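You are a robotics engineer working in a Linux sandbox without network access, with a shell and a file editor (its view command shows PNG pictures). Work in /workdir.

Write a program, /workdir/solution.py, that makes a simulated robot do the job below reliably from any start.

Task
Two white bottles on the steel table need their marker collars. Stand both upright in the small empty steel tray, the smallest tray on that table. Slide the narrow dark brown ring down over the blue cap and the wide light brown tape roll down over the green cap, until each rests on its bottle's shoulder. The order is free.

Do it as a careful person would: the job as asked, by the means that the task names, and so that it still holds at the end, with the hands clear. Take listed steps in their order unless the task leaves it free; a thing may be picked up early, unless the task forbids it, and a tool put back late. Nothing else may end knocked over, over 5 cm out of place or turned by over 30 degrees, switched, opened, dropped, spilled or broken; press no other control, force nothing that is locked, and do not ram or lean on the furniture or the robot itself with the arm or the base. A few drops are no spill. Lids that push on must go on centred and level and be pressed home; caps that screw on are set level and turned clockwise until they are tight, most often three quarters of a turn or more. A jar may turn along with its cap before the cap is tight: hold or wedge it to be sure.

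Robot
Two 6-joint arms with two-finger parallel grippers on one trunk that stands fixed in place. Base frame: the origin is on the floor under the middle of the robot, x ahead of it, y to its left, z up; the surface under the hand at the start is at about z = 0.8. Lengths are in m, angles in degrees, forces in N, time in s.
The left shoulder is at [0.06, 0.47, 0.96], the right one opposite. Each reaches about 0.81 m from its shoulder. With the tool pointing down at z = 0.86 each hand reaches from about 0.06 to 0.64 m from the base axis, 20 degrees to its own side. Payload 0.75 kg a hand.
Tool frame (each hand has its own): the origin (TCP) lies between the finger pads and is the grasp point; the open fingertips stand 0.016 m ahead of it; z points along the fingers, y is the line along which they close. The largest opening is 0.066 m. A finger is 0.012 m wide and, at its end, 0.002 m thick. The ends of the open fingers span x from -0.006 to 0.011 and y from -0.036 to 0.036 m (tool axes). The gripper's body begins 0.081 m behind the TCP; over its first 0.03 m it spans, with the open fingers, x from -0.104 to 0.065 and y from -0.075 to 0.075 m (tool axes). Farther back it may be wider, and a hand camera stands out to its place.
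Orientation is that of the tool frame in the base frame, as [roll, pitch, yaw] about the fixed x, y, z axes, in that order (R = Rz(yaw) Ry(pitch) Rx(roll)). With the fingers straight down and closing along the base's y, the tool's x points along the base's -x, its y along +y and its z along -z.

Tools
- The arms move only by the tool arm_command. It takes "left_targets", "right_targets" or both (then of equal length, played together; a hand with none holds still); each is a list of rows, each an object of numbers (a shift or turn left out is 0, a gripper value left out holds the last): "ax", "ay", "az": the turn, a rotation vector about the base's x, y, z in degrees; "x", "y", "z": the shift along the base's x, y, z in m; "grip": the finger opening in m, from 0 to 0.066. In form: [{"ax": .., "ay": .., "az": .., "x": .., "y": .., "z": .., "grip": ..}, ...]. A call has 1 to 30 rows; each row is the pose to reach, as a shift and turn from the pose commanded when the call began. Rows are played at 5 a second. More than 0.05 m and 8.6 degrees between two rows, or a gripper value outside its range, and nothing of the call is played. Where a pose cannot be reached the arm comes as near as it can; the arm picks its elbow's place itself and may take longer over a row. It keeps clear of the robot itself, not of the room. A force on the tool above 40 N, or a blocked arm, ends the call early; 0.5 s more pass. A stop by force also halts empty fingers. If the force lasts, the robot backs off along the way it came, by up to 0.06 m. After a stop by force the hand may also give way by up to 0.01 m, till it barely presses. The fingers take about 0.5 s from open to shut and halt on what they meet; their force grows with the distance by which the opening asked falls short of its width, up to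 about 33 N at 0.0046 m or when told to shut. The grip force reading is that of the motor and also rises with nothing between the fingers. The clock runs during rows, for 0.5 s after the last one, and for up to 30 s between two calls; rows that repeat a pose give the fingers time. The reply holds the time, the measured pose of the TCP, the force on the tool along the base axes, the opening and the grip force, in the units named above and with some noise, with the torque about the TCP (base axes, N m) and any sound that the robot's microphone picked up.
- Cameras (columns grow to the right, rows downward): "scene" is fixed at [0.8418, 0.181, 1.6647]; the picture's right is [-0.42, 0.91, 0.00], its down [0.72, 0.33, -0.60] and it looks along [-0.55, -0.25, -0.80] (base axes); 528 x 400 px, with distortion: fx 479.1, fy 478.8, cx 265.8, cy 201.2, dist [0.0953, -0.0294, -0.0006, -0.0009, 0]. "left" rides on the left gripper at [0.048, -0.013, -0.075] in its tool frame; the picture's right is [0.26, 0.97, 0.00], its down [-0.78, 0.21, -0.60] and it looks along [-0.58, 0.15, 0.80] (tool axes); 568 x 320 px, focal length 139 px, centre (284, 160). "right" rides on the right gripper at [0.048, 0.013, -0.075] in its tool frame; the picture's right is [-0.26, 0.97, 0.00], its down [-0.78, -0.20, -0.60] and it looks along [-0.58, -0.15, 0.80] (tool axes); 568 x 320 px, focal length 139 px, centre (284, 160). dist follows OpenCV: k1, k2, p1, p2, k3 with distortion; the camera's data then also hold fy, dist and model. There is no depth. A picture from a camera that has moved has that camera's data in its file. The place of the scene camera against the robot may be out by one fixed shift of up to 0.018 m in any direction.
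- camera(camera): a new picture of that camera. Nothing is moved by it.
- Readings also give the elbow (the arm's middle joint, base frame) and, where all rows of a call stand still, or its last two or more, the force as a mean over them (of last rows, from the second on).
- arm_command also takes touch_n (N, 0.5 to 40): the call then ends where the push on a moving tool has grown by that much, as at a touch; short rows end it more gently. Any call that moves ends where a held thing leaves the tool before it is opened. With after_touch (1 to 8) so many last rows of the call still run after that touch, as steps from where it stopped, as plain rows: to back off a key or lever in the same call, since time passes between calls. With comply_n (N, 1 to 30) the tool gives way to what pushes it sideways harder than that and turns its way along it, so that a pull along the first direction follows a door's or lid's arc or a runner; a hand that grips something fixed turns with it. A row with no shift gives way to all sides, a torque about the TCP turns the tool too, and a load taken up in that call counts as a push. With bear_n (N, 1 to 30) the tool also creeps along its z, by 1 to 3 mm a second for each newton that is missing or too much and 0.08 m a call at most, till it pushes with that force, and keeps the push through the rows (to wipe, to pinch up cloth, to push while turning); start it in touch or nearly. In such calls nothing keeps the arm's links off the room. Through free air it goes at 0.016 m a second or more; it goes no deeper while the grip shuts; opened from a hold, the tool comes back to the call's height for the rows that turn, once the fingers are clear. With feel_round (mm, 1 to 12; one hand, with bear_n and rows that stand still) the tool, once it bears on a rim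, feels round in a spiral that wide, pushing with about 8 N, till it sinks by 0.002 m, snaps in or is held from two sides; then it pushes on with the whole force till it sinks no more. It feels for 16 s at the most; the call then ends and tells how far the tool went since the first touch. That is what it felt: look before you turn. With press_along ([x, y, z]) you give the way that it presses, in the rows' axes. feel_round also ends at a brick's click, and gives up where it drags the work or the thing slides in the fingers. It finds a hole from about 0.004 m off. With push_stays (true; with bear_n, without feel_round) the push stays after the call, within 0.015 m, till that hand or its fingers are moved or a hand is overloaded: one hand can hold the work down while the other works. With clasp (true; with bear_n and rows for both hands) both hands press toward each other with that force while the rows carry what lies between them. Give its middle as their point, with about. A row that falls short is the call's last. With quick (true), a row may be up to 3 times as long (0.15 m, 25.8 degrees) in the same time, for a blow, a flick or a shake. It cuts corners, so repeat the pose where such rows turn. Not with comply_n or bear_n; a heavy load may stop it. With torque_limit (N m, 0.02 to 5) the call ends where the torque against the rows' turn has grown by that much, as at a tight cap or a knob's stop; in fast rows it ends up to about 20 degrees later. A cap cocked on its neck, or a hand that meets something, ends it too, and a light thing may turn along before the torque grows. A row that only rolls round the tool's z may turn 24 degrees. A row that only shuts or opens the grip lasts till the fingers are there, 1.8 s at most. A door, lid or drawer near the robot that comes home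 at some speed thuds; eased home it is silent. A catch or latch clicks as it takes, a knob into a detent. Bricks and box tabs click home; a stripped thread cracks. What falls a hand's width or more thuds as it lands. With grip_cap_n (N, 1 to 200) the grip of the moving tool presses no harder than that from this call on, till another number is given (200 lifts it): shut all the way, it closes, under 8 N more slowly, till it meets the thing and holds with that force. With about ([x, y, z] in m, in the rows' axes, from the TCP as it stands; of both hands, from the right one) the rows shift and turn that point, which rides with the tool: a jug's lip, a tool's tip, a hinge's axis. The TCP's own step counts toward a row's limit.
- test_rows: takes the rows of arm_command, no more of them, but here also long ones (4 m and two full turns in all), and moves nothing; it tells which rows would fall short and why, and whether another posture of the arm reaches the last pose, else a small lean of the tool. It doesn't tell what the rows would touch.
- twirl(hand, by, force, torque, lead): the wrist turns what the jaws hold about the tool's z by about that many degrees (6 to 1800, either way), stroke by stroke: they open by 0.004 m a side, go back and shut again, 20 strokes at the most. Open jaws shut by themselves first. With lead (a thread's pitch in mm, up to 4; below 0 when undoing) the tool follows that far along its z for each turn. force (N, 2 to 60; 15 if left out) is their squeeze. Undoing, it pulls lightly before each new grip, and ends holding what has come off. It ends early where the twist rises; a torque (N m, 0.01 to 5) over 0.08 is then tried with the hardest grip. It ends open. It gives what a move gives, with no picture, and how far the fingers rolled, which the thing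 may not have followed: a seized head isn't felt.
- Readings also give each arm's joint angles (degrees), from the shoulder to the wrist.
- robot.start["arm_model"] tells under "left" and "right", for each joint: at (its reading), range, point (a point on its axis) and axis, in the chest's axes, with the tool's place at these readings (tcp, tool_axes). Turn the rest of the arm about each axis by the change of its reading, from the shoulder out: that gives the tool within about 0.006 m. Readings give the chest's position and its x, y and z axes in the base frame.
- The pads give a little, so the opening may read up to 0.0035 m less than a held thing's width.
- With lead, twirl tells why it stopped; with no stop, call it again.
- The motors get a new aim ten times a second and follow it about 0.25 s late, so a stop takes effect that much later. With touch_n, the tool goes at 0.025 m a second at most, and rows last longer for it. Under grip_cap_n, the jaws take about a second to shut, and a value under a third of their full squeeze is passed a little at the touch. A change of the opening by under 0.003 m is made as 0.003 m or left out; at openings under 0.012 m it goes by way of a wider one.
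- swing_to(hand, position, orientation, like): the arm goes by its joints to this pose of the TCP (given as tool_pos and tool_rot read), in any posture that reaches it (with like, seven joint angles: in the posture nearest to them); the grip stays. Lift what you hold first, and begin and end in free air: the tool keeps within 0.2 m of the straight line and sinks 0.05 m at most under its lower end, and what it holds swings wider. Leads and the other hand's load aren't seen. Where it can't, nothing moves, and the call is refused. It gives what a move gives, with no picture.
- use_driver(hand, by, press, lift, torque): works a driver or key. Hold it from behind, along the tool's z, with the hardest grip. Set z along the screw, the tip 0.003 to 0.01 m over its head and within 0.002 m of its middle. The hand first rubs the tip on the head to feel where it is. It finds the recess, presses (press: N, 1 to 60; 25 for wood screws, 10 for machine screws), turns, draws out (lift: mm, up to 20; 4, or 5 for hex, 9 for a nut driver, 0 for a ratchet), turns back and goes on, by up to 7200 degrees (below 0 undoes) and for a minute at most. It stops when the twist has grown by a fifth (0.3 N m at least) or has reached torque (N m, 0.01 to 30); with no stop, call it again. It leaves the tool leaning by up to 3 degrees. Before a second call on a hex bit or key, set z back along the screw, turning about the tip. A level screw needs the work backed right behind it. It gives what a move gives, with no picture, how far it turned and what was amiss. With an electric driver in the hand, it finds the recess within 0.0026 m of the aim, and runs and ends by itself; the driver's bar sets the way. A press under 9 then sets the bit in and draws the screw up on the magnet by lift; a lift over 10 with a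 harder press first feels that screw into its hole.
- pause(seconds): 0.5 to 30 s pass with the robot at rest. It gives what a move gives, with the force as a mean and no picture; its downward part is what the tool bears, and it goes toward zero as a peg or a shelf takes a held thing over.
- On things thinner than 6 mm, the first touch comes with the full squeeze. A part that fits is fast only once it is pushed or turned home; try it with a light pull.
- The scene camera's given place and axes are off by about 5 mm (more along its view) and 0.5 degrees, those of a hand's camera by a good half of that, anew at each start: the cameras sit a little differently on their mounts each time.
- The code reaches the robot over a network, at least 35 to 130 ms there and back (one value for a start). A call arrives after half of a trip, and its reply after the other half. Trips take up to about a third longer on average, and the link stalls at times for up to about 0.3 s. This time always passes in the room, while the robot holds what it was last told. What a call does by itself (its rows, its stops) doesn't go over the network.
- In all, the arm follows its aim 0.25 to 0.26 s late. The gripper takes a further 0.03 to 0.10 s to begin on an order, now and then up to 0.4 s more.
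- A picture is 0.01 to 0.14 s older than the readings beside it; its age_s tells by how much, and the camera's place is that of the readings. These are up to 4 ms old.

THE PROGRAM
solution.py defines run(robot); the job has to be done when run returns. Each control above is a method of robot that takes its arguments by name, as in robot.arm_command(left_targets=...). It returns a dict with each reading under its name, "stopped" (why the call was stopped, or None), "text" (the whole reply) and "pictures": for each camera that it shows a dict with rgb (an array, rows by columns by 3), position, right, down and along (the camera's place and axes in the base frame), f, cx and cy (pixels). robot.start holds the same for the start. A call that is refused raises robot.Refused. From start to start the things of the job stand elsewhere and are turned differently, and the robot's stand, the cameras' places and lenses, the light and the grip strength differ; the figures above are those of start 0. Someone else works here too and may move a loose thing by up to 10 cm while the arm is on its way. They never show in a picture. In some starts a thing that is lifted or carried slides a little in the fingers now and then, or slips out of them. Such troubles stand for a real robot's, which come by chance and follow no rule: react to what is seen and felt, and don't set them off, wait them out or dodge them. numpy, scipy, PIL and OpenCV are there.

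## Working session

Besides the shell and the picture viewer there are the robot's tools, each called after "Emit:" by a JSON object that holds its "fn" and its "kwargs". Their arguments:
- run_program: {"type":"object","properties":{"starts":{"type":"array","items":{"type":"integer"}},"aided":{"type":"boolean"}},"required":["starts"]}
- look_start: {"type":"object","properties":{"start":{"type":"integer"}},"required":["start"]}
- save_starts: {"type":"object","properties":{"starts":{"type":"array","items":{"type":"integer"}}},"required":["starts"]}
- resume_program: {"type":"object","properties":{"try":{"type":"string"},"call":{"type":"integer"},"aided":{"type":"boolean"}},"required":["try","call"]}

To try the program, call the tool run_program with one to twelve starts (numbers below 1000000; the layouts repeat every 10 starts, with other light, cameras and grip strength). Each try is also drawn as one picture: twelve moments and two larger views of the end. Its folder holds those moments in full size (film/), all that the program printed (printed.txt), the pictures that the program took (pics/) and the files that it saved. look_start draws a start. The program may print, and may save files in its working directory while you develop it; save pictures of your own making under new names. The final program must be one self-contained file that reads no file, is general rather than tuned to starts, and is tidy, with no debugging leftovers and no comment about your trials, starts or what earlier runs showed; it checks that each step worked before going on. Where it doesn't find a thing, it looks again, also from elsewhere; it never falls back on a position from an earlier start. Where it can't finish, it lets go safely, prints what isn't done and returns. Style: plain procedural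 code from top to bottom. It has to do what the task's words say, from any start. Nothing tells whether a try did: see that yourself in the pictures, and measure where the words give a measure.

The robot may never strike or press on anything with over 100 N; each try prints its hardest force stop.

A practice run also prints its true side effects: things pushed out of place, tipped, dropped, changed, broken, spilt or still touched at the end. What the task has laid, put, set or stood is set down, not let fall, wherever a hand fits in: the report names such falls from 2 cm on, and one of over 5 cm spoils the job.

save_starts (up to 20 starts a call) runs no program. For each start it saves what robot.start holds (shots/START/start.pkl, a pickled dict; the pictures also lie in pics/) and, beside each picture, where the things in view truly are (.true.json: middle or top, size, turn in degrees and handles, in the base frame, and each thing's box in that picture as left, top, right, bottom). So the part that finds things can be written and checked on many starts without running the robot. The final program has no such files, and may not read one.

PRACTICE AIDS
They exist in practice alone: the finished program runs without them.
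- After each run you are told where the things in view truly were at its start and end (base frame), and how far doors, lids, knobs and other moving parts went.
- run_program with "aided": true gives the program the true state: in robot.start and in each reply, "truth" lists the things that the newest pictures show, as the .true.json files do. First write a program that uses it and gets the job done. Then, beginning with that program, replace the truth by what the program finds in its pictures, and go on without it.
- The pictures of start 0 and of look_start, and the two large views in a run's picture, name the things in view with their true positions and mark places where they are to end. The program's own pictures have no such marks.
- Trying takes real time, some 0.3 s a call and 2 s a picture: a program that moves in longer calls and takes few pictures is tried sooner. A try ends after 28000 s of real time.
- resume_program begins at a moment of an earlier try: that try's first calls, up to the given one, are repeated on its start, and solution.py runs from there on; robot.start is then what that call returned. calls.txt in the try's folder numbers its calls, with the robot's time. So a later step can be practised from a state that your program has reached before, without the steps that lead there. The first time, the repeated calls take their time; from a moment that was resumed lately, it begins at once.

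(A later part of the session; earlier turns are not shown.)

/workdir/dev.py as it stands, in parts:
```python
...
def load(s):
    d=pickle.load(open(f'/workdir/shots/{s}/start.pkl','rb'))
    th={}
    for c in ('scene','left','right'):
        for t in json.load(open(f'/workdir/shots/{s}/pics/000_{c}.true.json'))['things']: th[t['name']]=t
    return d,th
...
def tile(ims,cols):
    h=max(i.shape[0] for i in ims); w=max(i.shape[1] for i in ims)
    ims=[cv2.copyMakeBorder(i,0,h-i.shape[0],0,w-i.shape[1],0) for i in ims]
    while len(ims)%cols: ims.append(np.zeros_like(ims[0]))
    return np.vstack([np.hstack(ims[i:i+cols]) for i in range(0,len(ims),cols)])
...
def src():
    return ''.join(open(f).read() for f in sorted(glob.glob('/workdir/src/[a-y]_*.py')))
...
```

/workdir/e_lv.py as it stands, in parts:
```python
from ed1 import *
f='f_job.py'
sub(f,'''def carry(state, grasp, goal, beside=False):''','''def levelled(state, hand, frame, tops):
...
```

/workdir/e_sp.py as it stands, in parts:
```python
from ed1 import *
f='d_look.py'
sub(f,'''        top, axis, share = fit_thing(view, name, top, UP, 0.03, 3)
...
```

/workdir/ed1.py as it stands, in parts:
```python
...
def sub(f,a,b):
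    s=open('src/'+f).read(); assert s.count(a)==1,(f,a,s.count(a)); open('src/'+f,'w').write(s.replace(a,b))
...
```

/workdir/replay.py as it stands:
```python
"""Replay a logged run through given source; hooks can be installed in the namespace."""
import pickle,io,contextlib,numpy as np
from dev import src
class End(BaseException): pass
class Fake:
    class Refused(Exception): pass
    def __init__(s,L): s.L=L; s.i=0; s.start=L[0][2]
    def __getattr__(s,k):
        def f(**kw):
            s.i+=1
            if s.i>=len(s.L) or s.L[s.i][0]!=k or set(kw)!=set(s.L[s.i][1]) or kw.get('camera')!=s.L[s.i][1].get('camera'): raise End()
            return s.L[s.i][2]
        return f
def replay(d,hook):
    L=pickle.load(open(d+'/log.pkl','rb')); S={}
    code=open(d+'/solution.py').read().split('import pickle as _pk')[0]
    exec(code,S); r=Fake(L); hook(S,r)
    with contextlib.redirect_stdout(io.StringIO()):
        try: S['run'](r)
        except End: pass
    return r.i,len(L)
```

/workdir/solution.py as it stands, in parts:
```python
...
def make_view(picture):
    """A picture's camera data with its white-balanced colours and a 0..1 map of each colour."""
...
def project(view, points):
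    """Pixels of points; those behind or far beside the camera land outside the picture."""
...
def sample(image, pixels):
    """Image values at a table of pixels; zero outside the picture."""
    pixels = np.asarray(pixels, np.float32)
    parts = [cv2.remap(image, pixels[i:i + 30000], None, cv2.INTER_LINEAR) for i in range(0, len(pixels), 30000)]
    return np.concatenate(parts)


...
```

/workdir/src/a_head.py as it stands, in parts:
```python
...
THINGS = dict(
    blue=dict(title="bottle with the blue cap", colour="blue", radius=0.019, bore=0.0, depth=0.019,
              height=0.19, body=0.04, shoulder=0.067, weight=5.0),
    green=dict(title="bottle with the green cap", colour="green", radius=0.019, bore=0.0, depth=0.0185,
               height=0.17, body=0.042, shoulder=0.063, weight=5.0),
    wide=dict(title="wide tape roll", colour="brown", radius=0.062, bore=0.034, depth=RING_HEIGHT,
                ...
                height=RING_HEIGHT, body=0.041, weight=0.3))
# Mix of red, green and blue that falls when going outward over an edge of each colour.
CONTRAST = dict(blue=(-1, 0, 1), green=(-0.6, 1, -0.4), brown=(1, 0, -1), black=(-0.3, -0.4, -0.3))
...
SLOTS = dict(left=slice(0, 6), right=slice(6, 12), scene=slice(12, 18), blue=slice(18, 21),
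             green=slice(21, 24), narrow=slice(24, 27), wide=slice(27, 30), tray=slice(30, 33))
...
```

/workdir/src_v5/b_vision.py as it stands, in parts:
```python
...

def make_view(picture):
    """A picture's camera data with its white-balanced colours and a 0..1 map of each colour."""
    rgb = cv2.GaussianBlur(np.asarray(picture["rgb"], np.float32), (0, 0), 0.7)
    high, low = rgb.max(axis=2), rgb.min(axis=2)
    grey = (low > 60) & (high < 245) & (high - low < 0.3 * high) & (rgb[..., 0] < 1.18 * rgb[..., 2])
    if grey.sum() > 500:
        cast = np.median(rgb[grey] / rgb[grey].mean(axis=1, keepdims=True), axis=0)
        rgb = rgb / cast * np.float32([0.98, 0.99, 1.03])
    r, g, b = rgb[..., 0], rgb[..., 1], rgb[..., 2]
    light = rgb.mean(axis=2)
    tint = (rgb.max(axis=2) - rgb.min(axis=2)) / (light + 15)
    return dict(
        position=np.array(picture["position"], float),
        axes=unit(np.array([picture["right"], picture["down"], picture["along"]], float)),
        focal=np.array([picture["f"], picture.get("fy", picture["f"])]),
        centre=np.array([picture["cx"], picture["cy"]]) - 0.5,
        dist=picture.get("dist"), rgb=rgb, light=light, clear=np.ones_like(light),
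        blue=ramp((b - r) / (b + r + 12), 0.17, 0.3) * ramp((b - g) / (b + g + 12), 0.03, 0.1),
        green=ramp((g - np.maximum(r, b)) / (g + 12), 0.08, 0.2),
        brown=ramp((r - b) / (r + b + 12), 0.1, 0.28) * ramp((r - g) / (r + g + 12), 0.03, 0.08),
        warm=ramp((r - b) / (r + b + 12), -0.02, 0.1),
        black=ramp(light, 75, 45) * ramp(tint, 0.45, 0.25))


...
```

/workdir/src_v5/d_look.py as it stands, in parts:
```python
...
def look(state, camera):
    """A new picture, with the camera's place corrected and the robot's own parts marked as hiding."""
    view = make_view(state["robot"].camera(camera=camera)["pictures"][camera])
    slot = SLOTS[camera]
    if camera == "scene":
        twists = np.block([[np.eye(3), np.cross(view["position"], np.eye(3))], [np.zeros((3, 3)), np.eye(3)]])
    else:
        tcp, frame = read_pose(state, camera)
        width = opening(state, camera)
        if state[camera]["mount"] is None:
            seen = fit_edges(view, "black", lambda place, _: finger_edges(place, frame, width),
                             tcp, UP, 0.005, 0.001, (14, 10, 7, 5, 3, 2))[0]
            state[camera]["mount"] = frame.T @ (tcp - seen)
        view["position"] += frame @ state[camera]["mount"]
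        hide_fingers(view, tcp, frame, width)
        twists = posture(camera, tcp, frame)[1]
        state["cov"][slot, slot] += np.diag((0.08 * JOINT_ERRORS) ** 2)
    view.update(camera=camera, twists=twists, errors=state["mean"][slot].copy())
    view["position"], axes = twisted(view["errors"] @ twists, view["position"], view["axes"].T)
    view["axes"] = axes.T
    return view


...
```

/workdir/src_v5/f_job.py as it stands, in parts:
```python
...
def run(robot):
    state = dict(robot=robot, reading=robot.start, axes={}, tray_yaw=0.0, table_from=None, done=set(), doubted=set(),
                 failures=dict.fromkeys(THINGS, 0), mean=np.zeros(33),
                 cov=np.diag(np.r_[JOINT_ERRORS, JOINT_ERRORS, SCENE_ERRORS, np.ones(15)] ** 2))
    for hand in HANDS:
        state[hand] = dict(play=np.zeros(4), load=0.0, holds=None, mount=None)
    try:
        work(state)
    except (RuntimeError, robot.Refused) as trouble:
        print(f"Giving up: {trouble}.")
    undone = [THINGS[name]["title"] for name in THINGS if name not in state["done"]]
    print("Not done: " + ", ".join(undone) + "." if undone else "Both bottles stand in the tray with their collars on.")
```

```bash
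cd /workdir && cat dev.py grab.py grab2.py | cut -c1-260; python - <<'E'
import pickle
c=pickle.load(open('/workdir/spots/033_start8666.pkl','rb'))[3]
print({k:(v if k not in('pic','clear') else '..') for k,v in c.items()})
E
ls spots | cut -d_ -f1 | uniq -c; ls helds | cut -d_ -f1 | uniq -c
```

```text
import pickle,json,numpy as np,cv2,glob,os
def load(s):
    d=pickle.load(open(f'/workdir/shots/{s}/start.pkl','rb'))
    th={}
    for c in ('scene','left','right'):
        for t in json.load(open(f'/workdir/shots/{s}/pics/000_{c}.true.json'))['things']: th[t['name']]=t
    return d,th
def proj(p,X):
    X=np.atleast_2d(X)-np.array(p['position'])
    z=X@np.array(p['along']); x=X@np.array(p['right'])/z; y=X@np.array(p['down'])/z
    if p.get('dist') is not None:
        k1,k2,p1,p2,k3=p['dist']; r=x*x+y*y; g=1+k1*r+k2*r*r+k3*r**3
        x,y=x*g+2*p1*x*y+p2*(r+2*x*x), y*g+p1*(r+2*y*y)+2*p2*x*y
    return np.stack([p['cx']+p['f']*x,p['cy']+p.get('fy',p['f'])*y],1)
def circ(c,r,z,n=60):
    a=np.linspace(0,2*np.pi,n)
    return np.stack([c[0]+r*np.cos(a),c[1]+r*np.sin(a),np.full(n,z)],1)
def tile(ims,cols):
    h=max(i.shape[0] for i in ims); w=max(i.shape[1] for i in ims)
    ims=[cv2.copyMakeBorder(i,0,h-i.shape[0],0,w-i.shape[1],0) for i in ims]
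    while len(ims)%cols: ims.append(np.zeros_like(ims[0]))
    return np.vstack([np.hstack(ims[i:i+cols]) for i in range(0,len(ims),cols)])
NAMES={'blue':'saline bottle','green':'peptone bottle','narrow':'nearly spent tape roll','wide':'spare tape roll'}
def ttop(th,n):
    t=th[NAMES[n]]; H={'blue':.19,'green':.17}.get(n,.048); return np.array(t['centre'])+[0,0,H/2]
def src():
    return ''.join(open(f).read() for f in sorted(glob.glob('/workdir/src/[a-y]_*.py')))
np.set_printoptions(precision=1,suppress=True,linewidth=200)
import sys,glob,os
from replay import *
os.makedirs('spots',exist_ok=True)
for pat in sys.argv[1:]:
  for d in sorted(glob.glob(pat)):
    out=[]
    def hook(S,r):
        sp=S['spot']
        def spot(state,view,name,within=None):
            if view['camera']!='scene' and sys._getframe(1).f_code.co_name=='close_in':
                out.append(dict(i=r.i,name=name,within=within,near=S['place_of'](state,name),pic=r.L[r.i][2]['pictures'][view['camera']],position=view['position'].copy(),axes=view['axes'].copy(),clear=np.packbits(view['clear']>0),tcp=S['true_pose'](state,view[
            return sp(state,view,name,within)
        S['spot']=spot
    print(d,replay(d,hook),len(out),flush=True); pickle.dump(out,open('spots/'+d[5:]+'.pkl','wb'))
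import sys,glob,os
from replay import *
from dev import NAMES
os.makedirs('helds',exist_ok=True)
for pat in sys.argv[1:]:
  for d in sorted(glob.glob(pat)):
    out=[]
    def hook(S,r):
        fh=S['fit_held']
        def fit_held(view,name,top,axis):
            res=fh(view,name,top,axis); rep=r.L[r.i][2]; loc=sys._getframe(1).f_locals
            t=[t for t in rep['truth'] if t['name']==NAMES[name]]
            out.append(dict(i=r.i,name=name,top=top,axis=axis,res=res,pic=rep['pictures'][view['camera']],position=view['position'].copy(),axes=view['axes'].copy(),clear=np.packbits(view['clear']>0),frame=loc['frame'],tcp=loc['tcp'],true=t[0] if t else None,wi
            return res
        S['fit_held']=fit_held
    print(d,replay(d,hook),len(out),flush=True); pickle.dump(out,open('helds/'+d[5:]+'.pkl','wb'))
{'i': 29, 'name': 'blue', 'within': 0.05, 'near': array([0.29918078, 0.20718946, 0.98999867]), 'pic': '..', 'position': array([0.13790341, 0.24762366, 1.07416636]), 'axes': array([[ 0.13640469,  0.97253347, -0.18860649],
       [ 0.10200632,  0.17561087,  0.97916063],
       [ 0.98538468, -0.15279762, -0.07529883]]), 'clear': '..', 'tcp': (array([0.2287, 0.2325, 1.0635]), array([[-0.61513363,  0.30267552,  0.72800971],
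       [ 0.19986903,  0.95307695, -0.22736907],
       [-0.76266833,  0.00564423, -0.64676515]]))}
     12 017
     12 018
     12 019
      4 030
     12 031
      2 033
     12 017
     12 018
     12 019
      4 030
     12 031
      2 033
      8 038
```

```bash
cd /workdir && export OMP_NUM_THREADS=1 OPENBLAS_NUM_THREADS=1; cat > an41.py <<'E'
from dev import *
import solution as S, os, json
# chroma of the table in the first parked pictures of each run
def pic(f):
    p=json.load(open(f+'.json')); p['rgb']=cv2.imread(f+'.png')[...,::-1].copy(); return p
R=[]
seen=set()
L=[]
for d in sorted(glob.glob('shots/*')):
    s=int(d.split('/')[1]); st=pickle.load(open(d+'/start.pkl','rb')); seen.add(s); L.append((s,st['pictures']))
for d in sorted(glob.glob('runs/*')):
    s=int(d.split('start')[1].split('_')[0])
    if s in seen or not os.path.exists(d+'/pics/000_left.png'): continue
    seen.add(s); L.append((s,{c:pic(d+'/pics/000_'+c) for c in ('left','right','scene')}))
for s,P in L:
    row=[s]
    for c in ('left','right','scene'):
        im=cv2.GaussianBlur(np.float32(P[c]['rgb']),(0,0),1.5)
        ok=(im.max(2)<245)&(im.min(2)>50)
        l=np.log(im[ok]); 
        row+=[np.mean(l[:,0]-l[:,1]),np.mean(l[:,2]-l[:,1]),im.mean()]
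    R.append(row)
R=np.array(R); pickle.dump(R,open('casts.pkl','wb'))
D=R.copy()
for k in range(10):
    m=R[:,0]%10==k; D[m,1:]-=np.median(R[m,1:],axis=0)
np.set_printoptions(precision=3,suppress=True,linewidth=200)
print(len(R)); print(np.percentile(D[:,1:],[0,1,5,50,95,99,100],axis=0)); print(np.corrcoef(D[:,[1,2,4,5,7,8]].T))
print(D[R[:,0]==31117])
for j in (1,4,7):
    x=D[:,j+1]-D[:,j]; y=-(D[:,j+1]+D[:,j])/2; o=np.argsort(x); print('b-r',[(int(R[i,0]),round(x[i],2)) for i in np.r_[o[:4],o[-4:]]]); o=np.argsort(y); print('g',[(int(R[i,0]),round(y[i],2)) for i in np.r_[o[:4],o[-4:]]])
E
python an41.py
```

```text
200
[[ -0.133  -0.119 -37.062  -0.154  -0.135 -26.543  -0.096  -0.116 -30.612]
 [ -0.08   -0.091 -23.31   -0.104  -0.087 -20.948  -0.076  -0.097 -25.946]
 [ -0.049  -0.064 -16.858  -0.054  -0.067 -14.513  -0.049  -0.071 -18.745]
 [  0.      0.      0.      0.      0.      0.      0.      0.      0.   ]
 [  0.047   0.063  20.799   0.056   0.053  20.663   0.06    0.064  21.341]
 [  0.075   0.097  34.018   0.101   0.08   26.768   0.09    0.093  30.407]
 [  0.102   0.16   43.899   0.16    0.136  30.871   0.13    0.163  35.228]]
[[ 1.    -0.636  0.387 -0.354  0.375 -0.33 ]
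 [-0.636  1.    -0.347  0.649 -0.281  0.563]
 [ 0.387 -0.347  1.    -0.726  0.357 -0.319]
 [-0.354  0.649 -0.726  1.    -0.299  0.586]
 [ 0.375 -0.281  0.357 -0.299  1.    -0.574]
 [-0.33   0.563 -0.319  0.586 -0.574  1.   ]]
[[31117.       -0.133     0.16      7.86     -0.154     0.136    10.169    -0.034     0.064   -30.612]]
b-r [(3111, np.float64(-0.18)), (32, np.float64(-0.17)), (56, np.float64(-0.14)), (55, np.float64(-0.13)), (76, np.float64(0.14)), (177, np.float64(0.16)), (13, np.float64(0.2)), (31117, np.float64(0.29))]
g [(78, np.float64(-0.04)), (17, np.float64(-0.03)), (30777, np.float64(-0.03)), (153, np.float64(-0.03)), (32, np.float64(0.03)), (14114, np.float64(0.04)), (55, np.float64(0.04)), (172, np.float64(0.05))]
b-r [(69, np.float64(-0.29)), (49, np.float64(-0.19)), (82, np.float64(-0.19)), (4222, np.float64(-0.18)), (30333, np.float64(0.16)), (153, np.float64(0.17)), (39, np.float64(0.2)), (31117, np.float64(0.29))]
g [(126, np.float64(-0.04)), (433, np.float64(-0.03)), (78, np.float64(-0.03)), (153, np.float64(-0.03)), (154, np.float64(0.03)), (124, np.float64(0.03)), (39, np.float64(0.03)), (123, np.float64(0.04))]
b-r [(14114, np.float64(-0.19)), (38, np.float64(-0.18)), (42, np.float64(-0.17)), (69, np.float64(-0.15)), (70, np.float64(0.13)), (40, np.float64(0.15)), (50, np.float64(0.15)), (73, np.float64(0.17))]
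g [(62, np.float64(-0.1)), (73, np.float64(-0.08)), (38, np.float64(-0.04)), (168, np.float64(-0.04)), (20001, np.float64(0.03)), (3111, np.float64(0.04)), (173, np.float64(0.04)), (123, np.float64(0.04))]
```

```bash
cd /workdir && export OMP_NUM_THREADS=1 OPENBLAS_NUM_THREADS=1; cat > an42.py <<'E'
from dev import *
import solution as S, os, json
from multiprocessing import Pool
def pic(f):
    p=json.load(open(f+'.json')); p['rgb']=cv2.imread(f+'.png')[...,::-1].copy(); return p
G=np.dstack(np.meshgrid(np.arange(0.3,0.6,0.005),np.arange(-0.3,0.3,0.005))+(np.full((120,60),0.8),))
def one(d):
    out=[]
    for f in sorted(glob.glob(d+'/pics/*.png')):
        p=pic(f[:-4]); v=S.make_view(p); cam=f[:-4].split('_')[-1]
        im=cv2.GaussianBlur(np.float32(p['rgb']),(0,0),0.7)
        c=S.sample(im,S.project(v,G)).reshape(-1,3); c=c[(c.min(1)>45)&(c.max(1)<245)]
        t=np.median(np.log(c[:,2]/c[:,0])) if len(c)>200 else np.nan
        a=im[(im.min(2)>45)&(im.max(2)<245)]; ta=np.log(a[:,2]/a[:,0]); ta=ta[abs(ta)<0.7]
        g=v['rgb'].mean((0,1))/im.mean((0,1))
        k=im[300:,100:450].reshape(-1,3); k=k[k.max(1)<50].mean(0) if cam!='scene' else np.ones(3)
        out.append((cam,int(f.split('/')[-1][:3]),t,np.percentile(ta,75),-np.log(g[2]/g[0]),np.log(k[2]/k[0]),len(c)))
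    return d,out
R=Pool(2).map(one,sorted(glob.glob('runs/03[1289]*')))
pickle.dump(R,open('an42.pkl','wb'))
for d,out in R[-20:]:
    line=d[5:]
    for cam in ('left','right','scene'):
        a=np.array([o[1:] for o in out if o[0]==cam])
        line+=' | '+' '.join('%3.0f/%3.0f/%3.0f'%tuple(100*np.nanpercentile(a[:,k],[0,50,100])) for k in (1,3))+(' k%3.0f'%(100*np.median(a[:,4])) if cam!='scene' else '')
    print(line)
E
python an42.py
```

```text
038_start128 |  17/ 17/ 17  11/ 12/ 12 k  9 | -50/  6/ 10   2/  5/  5 k -3 |  11/ 11/ 11   3/  4/  5
038_start141 | -56/ 16/ 25   6/ 12/ 14 k 12 |  14/ 16/ 19   8/ 10/ 12 k  9 |  15/ 19/ 20  12/ 13/ 15
038_start145 | -40/  7/ 13   4/  8/  9 k  5 | -45/ 12/ 14   8/  9/ 11 k  4 |  12/ 15/ 15   7/  7/  7
038_start171 | -53/ 10/ 17   2/  6/  8 k  4 |   7/  8/  9   3/  3/  3 k -3 |   8/  8/  8   3/  3/  3
038_start20001 | -61/  5/  7  -0/  1/  2 k -4 |   9/ 10/ 12   3/  5/  5 k  2 |   8/  8/  8   2/  3/  3
038_start20002 |   5/  7/ 11   3/  5/  6 k -1 | -37/  8/ 12   1/  5/  8 k  0 |   6/  7/  8  -2/ -1/ -0
038_start20003 |   2/  6/ 11   4/  5/  6 k  2 | -51/  2/  6  -3/ -0/  2 k -6 |  -0/  1/  3  -2/ -1/ -0
038_start20005 |   0/  5/  8  -0/  3/  3 k -4 | -45/  6/  7   3/  4/  5 k -9 |  10/ 10/ 13   6/  7/  8
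039_start30000 |   6/  8/ 12   7/  8/  9 k  7 | -44/  5/  8   3/  3/  5 k -1 |   8/  8/  9   4/  4/  5
039_start30111 | -53/ 10/ 12   5/  6/  6 k  1 |   5/  6/  7   0/  1/  1 k -8 |   4/  4/  4  -1/ -1/ -1
039_start30222 |   6/  8/ 12   6/  7/  7 k  0 | -24/ 19/ 23  10/ 15/ 16 k 13 |  14/ 14/ 15   8/  8/  8
039_start30333 | -40/ 12/ 17  10/ 11/ 11 k 12 | -22/ 23/ 26  18/ 20/ 23 k 29 |  13/ 13/ 13   8/  8/  8
039_start30444 | -19/ 18/ 21  12/ 14/ 16 k 17 | -49/  6/ 13   3/  6/  7 k  4 |  14/ 14/ 15  10/ 10/ 10
039_start30555 |   5/  8/ 13   5/  7/  8 k  3 | -51/  2/  5  -1/  0/  1 k-16 |   4/  4/  4  -0/  0/  0
039_start30666 |  -2/ 19/ 28  13/ 17/ 20 k 23 | -38/ 15/ 17   8/ 12/ 13 k  3 |  20/ 22/ 22  15/ 15/ 15
039_start30777 |   1/  2/  6  -1/  0/  2 k -3 | -50/ 12/ 18   9/ 10/ 11 k  0 |  13/ 14/ 15  10/ 10/ 10
039_start30888 |   5/  5/  5   0/  0/  0 k-17 | -56/ -1/  3  -5/ -3/ -2 k-16 |   8/  8/  8   3/  3/  3
039_start30999 |  -0/  4/  7   2/  3/  3 k -9 | -76/  5/  9  -1/  4/  5 k -4 |  14/ 15/ 15  10/ 10/ 10
039_start31002 |   2/  6/ 10   3/  3/  4 k -1 | -33/ 15/ 17   5/ 10/ 11 k  6 |  22/ 22/ 22  15/ 15/ 16
039_start31117 |  29/ 32/ 34  12/ 22/ 28 k 32 |  29/ 38/ 41  -9/ -3/ 28 k 37 |  21/ 22/ 22  16/ 16/ 16
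```

```bash
cd /workdir && export OMP_NUM_THREADS=1 OPENBLAS_NUM_THREADS=1; python - <<'E'
import pickle,numpy as np
np.set_printoptions(precision=1,suppress=True,linewidth=200)
R=pickle.load(open('an42.pkl','rb'))
for cam in ('left','right','scene'):
    E=[]
    for d,out in R:
        a=np.array([o[1:] for o in out if o[0]==cam]); ref=np.median(a[2:,3]) if len(a)>4 else np.nan
        if '31117' in d: print(cam,a[:2]*100); continue
        E.append([a[0,1]-ref,a[1,1]-ref,a[0,2]-ref,a[1,2]-ref,a[0,5]/7200,a[1,5]/7200])
    print(cam,'\n',100*np.nanpercentile(E,[0,10,50,90,100],axis=0))
E
python - <<'E'
import cv2,sys
sys.path.insert(0,'/workdir')
from dev import *
ims=[]
for s in (0,1,2,5,7,8,69,13):
    d,_=load(s)
    ims+=[cv2.resize(d['pictures'][c]['rgb'][...,::-1],None,fx=.65,fy=.65) for c in('left','right')]
cv2.imwrite('/workdir/v/z.png',tile(ims,4))
E
```

```text
left [[     0.      34.1     34.8     28.4     28.6 294100. ]
 [   200.      34.4     34.1     24.6     30.  269700. ]]
left 
 [[-5.   2.7 -1.2  2.1 27.5 34.4]
 [ 3.8  3.8  4.6  3.6 42.2 38.7]
 [ 4.9  4.7  5.2  4.6 64.9 46.4]
 [ 6.   6.   6.4  5.5 75.8 53.2]
 [ 6.4  8.   8.5  8.4 84.3 60.8]]
right [[     0.      39.2     40.6     -6.6     59.  393100. ]
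 [   400.      38.7     38.9     -4.9     50.4 349600. ]]
right 
 [[ 1.9  1.9  4.6  2.5 29.6 17.2]
 [ 2.6  3.3  5.1  4.3 46.2 30.6]
 [ 4.5  4.5  5.6  5.1 66.6 42.1]
 [ 5.7  5.6  6.2  5.8 78.3 56.5]
 [ 6.8  7.   8.4  6.9 83.9 59.3]]
scene [[     0.      21.2     23.      15.7      0.  650900. ]
 [   500.      21.3     23.      15.9      0.  656600. ]]
scene 
 [[ 2.4  2.3  4.1  4.  59.8 55.1]
 [ 3.7  3.8  5.   5.  71.1 69.2]
 [ 4.9  4.9  5.4  5.4 94.8 94.9]
 [ 6.9  6.8  6.6  6.6 99.4 99.4]
 [ 8.3  8.5  7.5  7.3 99.8 99.8]]Traceback (most recent call last):
  File "<stdin>", line 6, in <module>
  File "/workdir/dev.py", line 3, in load
    d=pickle.load(open(f'/workdir/shots/{s}/start.pkl','rb'))
                  ~~~~^^^^^^^^^^^^^^^^^^^^^^^^^^^^^^^^^^^^^^
FileNotFoundError: [Errno 2] No such file or directory: '/workdir/shots/69/start.pkl'
```

View /workdir/v/z.png

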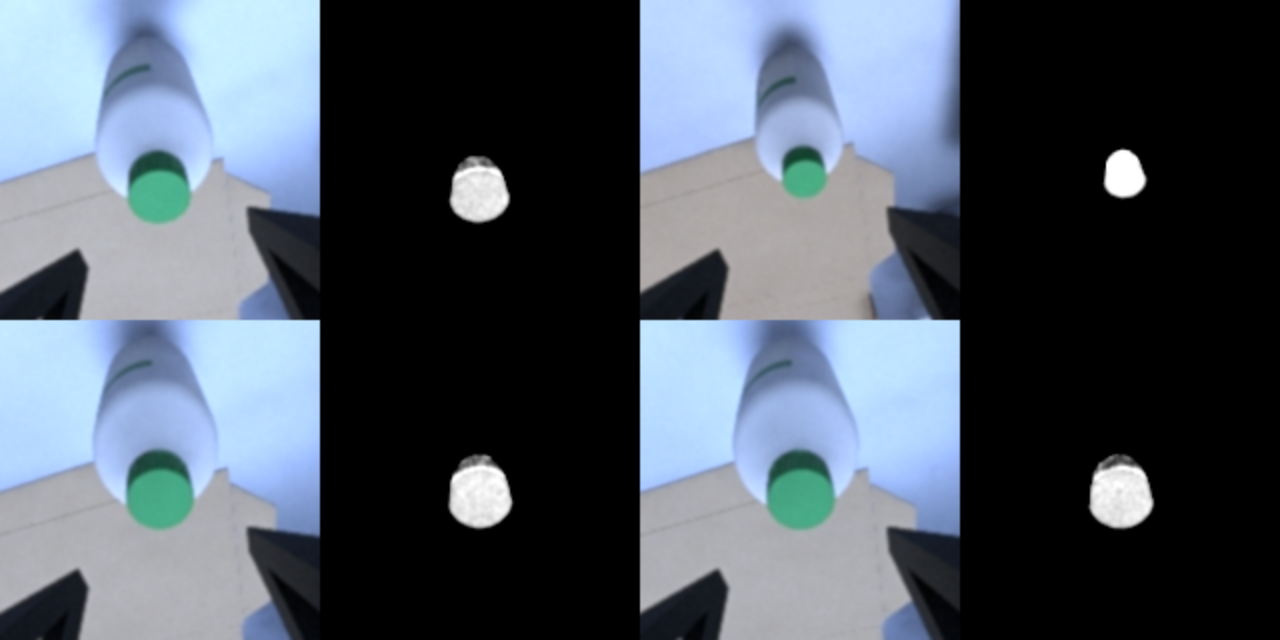

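```bash
cd /workdir && cp -r src src_v6 && cp solution.py final_v3.py && cat ed1.py && cat > e_wb.py <<'E'
from ed1 import *
sub('b_vision.py','''def make_view(picture):
    """A picture's camera data with its white-balanced colours and a 0..1 map of each colour."""
    rgb = cv2.GaussianBlur(np.asarray(picture["rgb"], np.float32), (0, 0), 0.7)
    high, low = rgb.max(axis=2), rgb.min(axis=2)
    grey = (low > 60) & (high < 245) & (high - low < 0.3 * high) & (rgb[..., 0] < 1.18 * rgb[..., 2])
    if grey.sum() > 500:
        cast = np.median(rgb[grey] / rgb[grey].mean(axis=1, keepdims=True), axis=0)
        rgb = rgb / cast * np.float32([0.98, 0.99, 1.03])
''','''def white_balance(picture):
    """Gains of red, green and blue that give the steel, the bluest large surface in view, its own colour."""
    rgb = cv2.GaussianBlur(np.asarray(picture["rgb"], np.float32), (0, 0), 1.5)
    high, low = rgb.max(axis=2), rgb.min(axis=2)
    pale = rgb[(low > 40) & (high < 245) & (high < 2.1 * low)]
    if len(pale) < 500:
        return np.ones(3, np.float32)
    blueness = np.log(pale[:, 2] / pale[:, 0])
    steel = pale[np.abs(blueness - np.percentile(blueness, 75)) < 0.08]
    return STEEL / np.median(steel / steel.mean(axis=1, keepdims=True), axis=0)


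def make_view(picture, gains):
    """A picture's camera data with its white-balanced colours and a 0..1 map of each colour."""
    rgb = gains * cv2.GaussianBlur(np.asarray(picture["rgb"], np.float32), (0, 0), 0.7)
''')
sub('a_head.py','''# Mix of red, green and blue that falls''','''# The mix of red, green and blue in steel.
STEEL = np.float32([0.98, 0.99, 1.03])
# Mix of red, green and blue that falls''')
sub('d_look.py','''    view = make_view(state["robot"].camera(camera=camera)["pictures"][camera])
    slot = SLOTS[camera]
''','''    picture = state["robot"].camera(camera=camera)["pictures"][camera]
    if camera not in state["gains"]:
        state["gains"][camera] = white_balance(picture)
    view, slot = make_view(picture, state["gains"][camera]), SLOTS[camera]
''')
sub('f_job.py','''failures=dict.fromkeys(THINGS, 0), mean=np.zeros(33),''','''failures=dict.fromkeys(THINGS, 0), gains={}, mean=np.zeros(33),''')
E
python e_wb.py; export OMP_NUM_THREADS=1 OPENBLAS_NUM_THREADS=1
cat > an43.py <<'E'
from dev import *
exec(src())
import final_v3 as O
from multiprocessing import Pool
def pic(f):
    p=json.load(open(f[:-4]+'.json')); p['rgb']=cv2.imread(f)[...,::-1].copy(); return p
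def one(d):
    out=[]
    for cam in ('left','right','scene'):
        F=sorted(glob.glob(d+'/pics/*_%s.png'%cam))
        if len(F)<6 or int(F[1].split('/')[-1][:3])>6: continue
        p=pic(F[1]); g=white_balance(p)
        old=np.median([O.make_view(q)['rgb'].mean((0,1))/q['rgb'].mean((0,1)) for q in map(pic,F[2:12])],axis=0)
        e=[]
        for c in (-0.3,0.3):
            k=np.exp(np.array([-c/2,0,c/2])); h=np.log(white_balance(dict(rgb=np.clip(p['rgb']*k,0,255)))*k/g); e.append(h[2]-h[0])
        l=np.log(g/old); out.append((d,cam,l[2]-l[0],l[1]-(l[0]+l[2])/2,*e,np.log(g[2]/g[0])))
    return out
R=sum(Pool(2).map(one,sorted(glob.glob('runs/01[5-9]*')+glob.glob('runs/029*')+glob.glob('runs/03*'))),[])
for cam in ('left','right','scene'):
    a=np.array([r[2:] for r in R if r[1]==cam]); print(cam,len(a),'\n',100*np.percentile(a,[0,2,50,98,100],axis=0))
for r in R:
    if max(map(abs,r[2:6]))>0.05: print(r[:2],100*np.array(r[2:]))
E
python an43.py
```

```text
import re
def sub(f,a,b):
    s=open('src/'+f).read(); assert s.count(a)==1,(f,a,s.count(a)); open('src/'+f,'w').write(s.replace(a,b))
def fn(f,name,new):
    s=open('src/'+f).read(); m=re.search(r'^def %s\(.*?(?=^def |\Z)'%name,s,re.S|re.M); assert m,name
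    tail='\n\n' if m.end()<len(s) else ''
    open('src/'+f,'w').write(s[:m.start()]+(new.strip('\n')+'\n'+tail if new else '')+s[m.end():])
left 108 
 [[ -7.5  -0.7  -3.   -1.5 -28.9]
 [ -3.9  -0.6  -2.5  -1.4 -17.6]
 [  0.1  -0.1  -0.2  -0.   -4.8]
 [  2.6   0.7   0.1   3.5   7.2]
 [  5.9   1.3   0.3   6.8  14.1]]
right 118 
 [[-28.3  -0.6  -3.3  -3.4 -34. ]
 [ -3.7  -0.4  -1.8  -2.1 -19.2]
 [ -0.2   0.1  -0.2  -0.1  -4.7]
 [  1.6   0.5   0.2   5.5   6.6]
 [  3.7   4.7   0.4   6.6  15.6]]
scene 118 
 [[ -2.3  -0.3  -3.3  -2.9 -22.6]
 [ -1.4  -0.3  -2.4  -2.1 -20.8]
 [  0.6  -0.1  -0.6  -0.4  -4.9]
 [  2.5   0.4   0.2   1.1   8.9]
 [  3.9   0.6   0.4   4.5  14.7]]
('runs/016_start42', 'right') [ 0.   0.1 -0.1  5.4 -7.6]
('runs/017_start50', 'left') [ 5.7 -0.5 -2.9  2.7 -4.8]
('runs/017_start52', 'right') [-0.9  0.2 -0.2  6.6  1.5]
('runs/018_start62', 'right') [ 1.3 -0.4 -1.2  5.   0.1]
('runs/031_start50', 'left') [ 5.9 -0.6 -3.   2.3 -4.6]
('runs/031_start52', 'right') [-0.8  0.2 -0.2  6.2  1.5]
('runs/032_start13002', 'right') [  0.9  -0.2  -0.5   5.6 -10.4]
('runs/039_start30222', 'right') [  0.6   0.    0.1   5.  -14.3]
('runs/039_start31002', 'left') [-0.2  0.  -1.1  6.8 -3.2]
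('runs/039_start31117', 'left') [ -7.5   1.3   0.3  -0.  -28.9]
('runs/039_start31117', 'right') [-28.3   4.7   0.4   0.6 -34. ]
```

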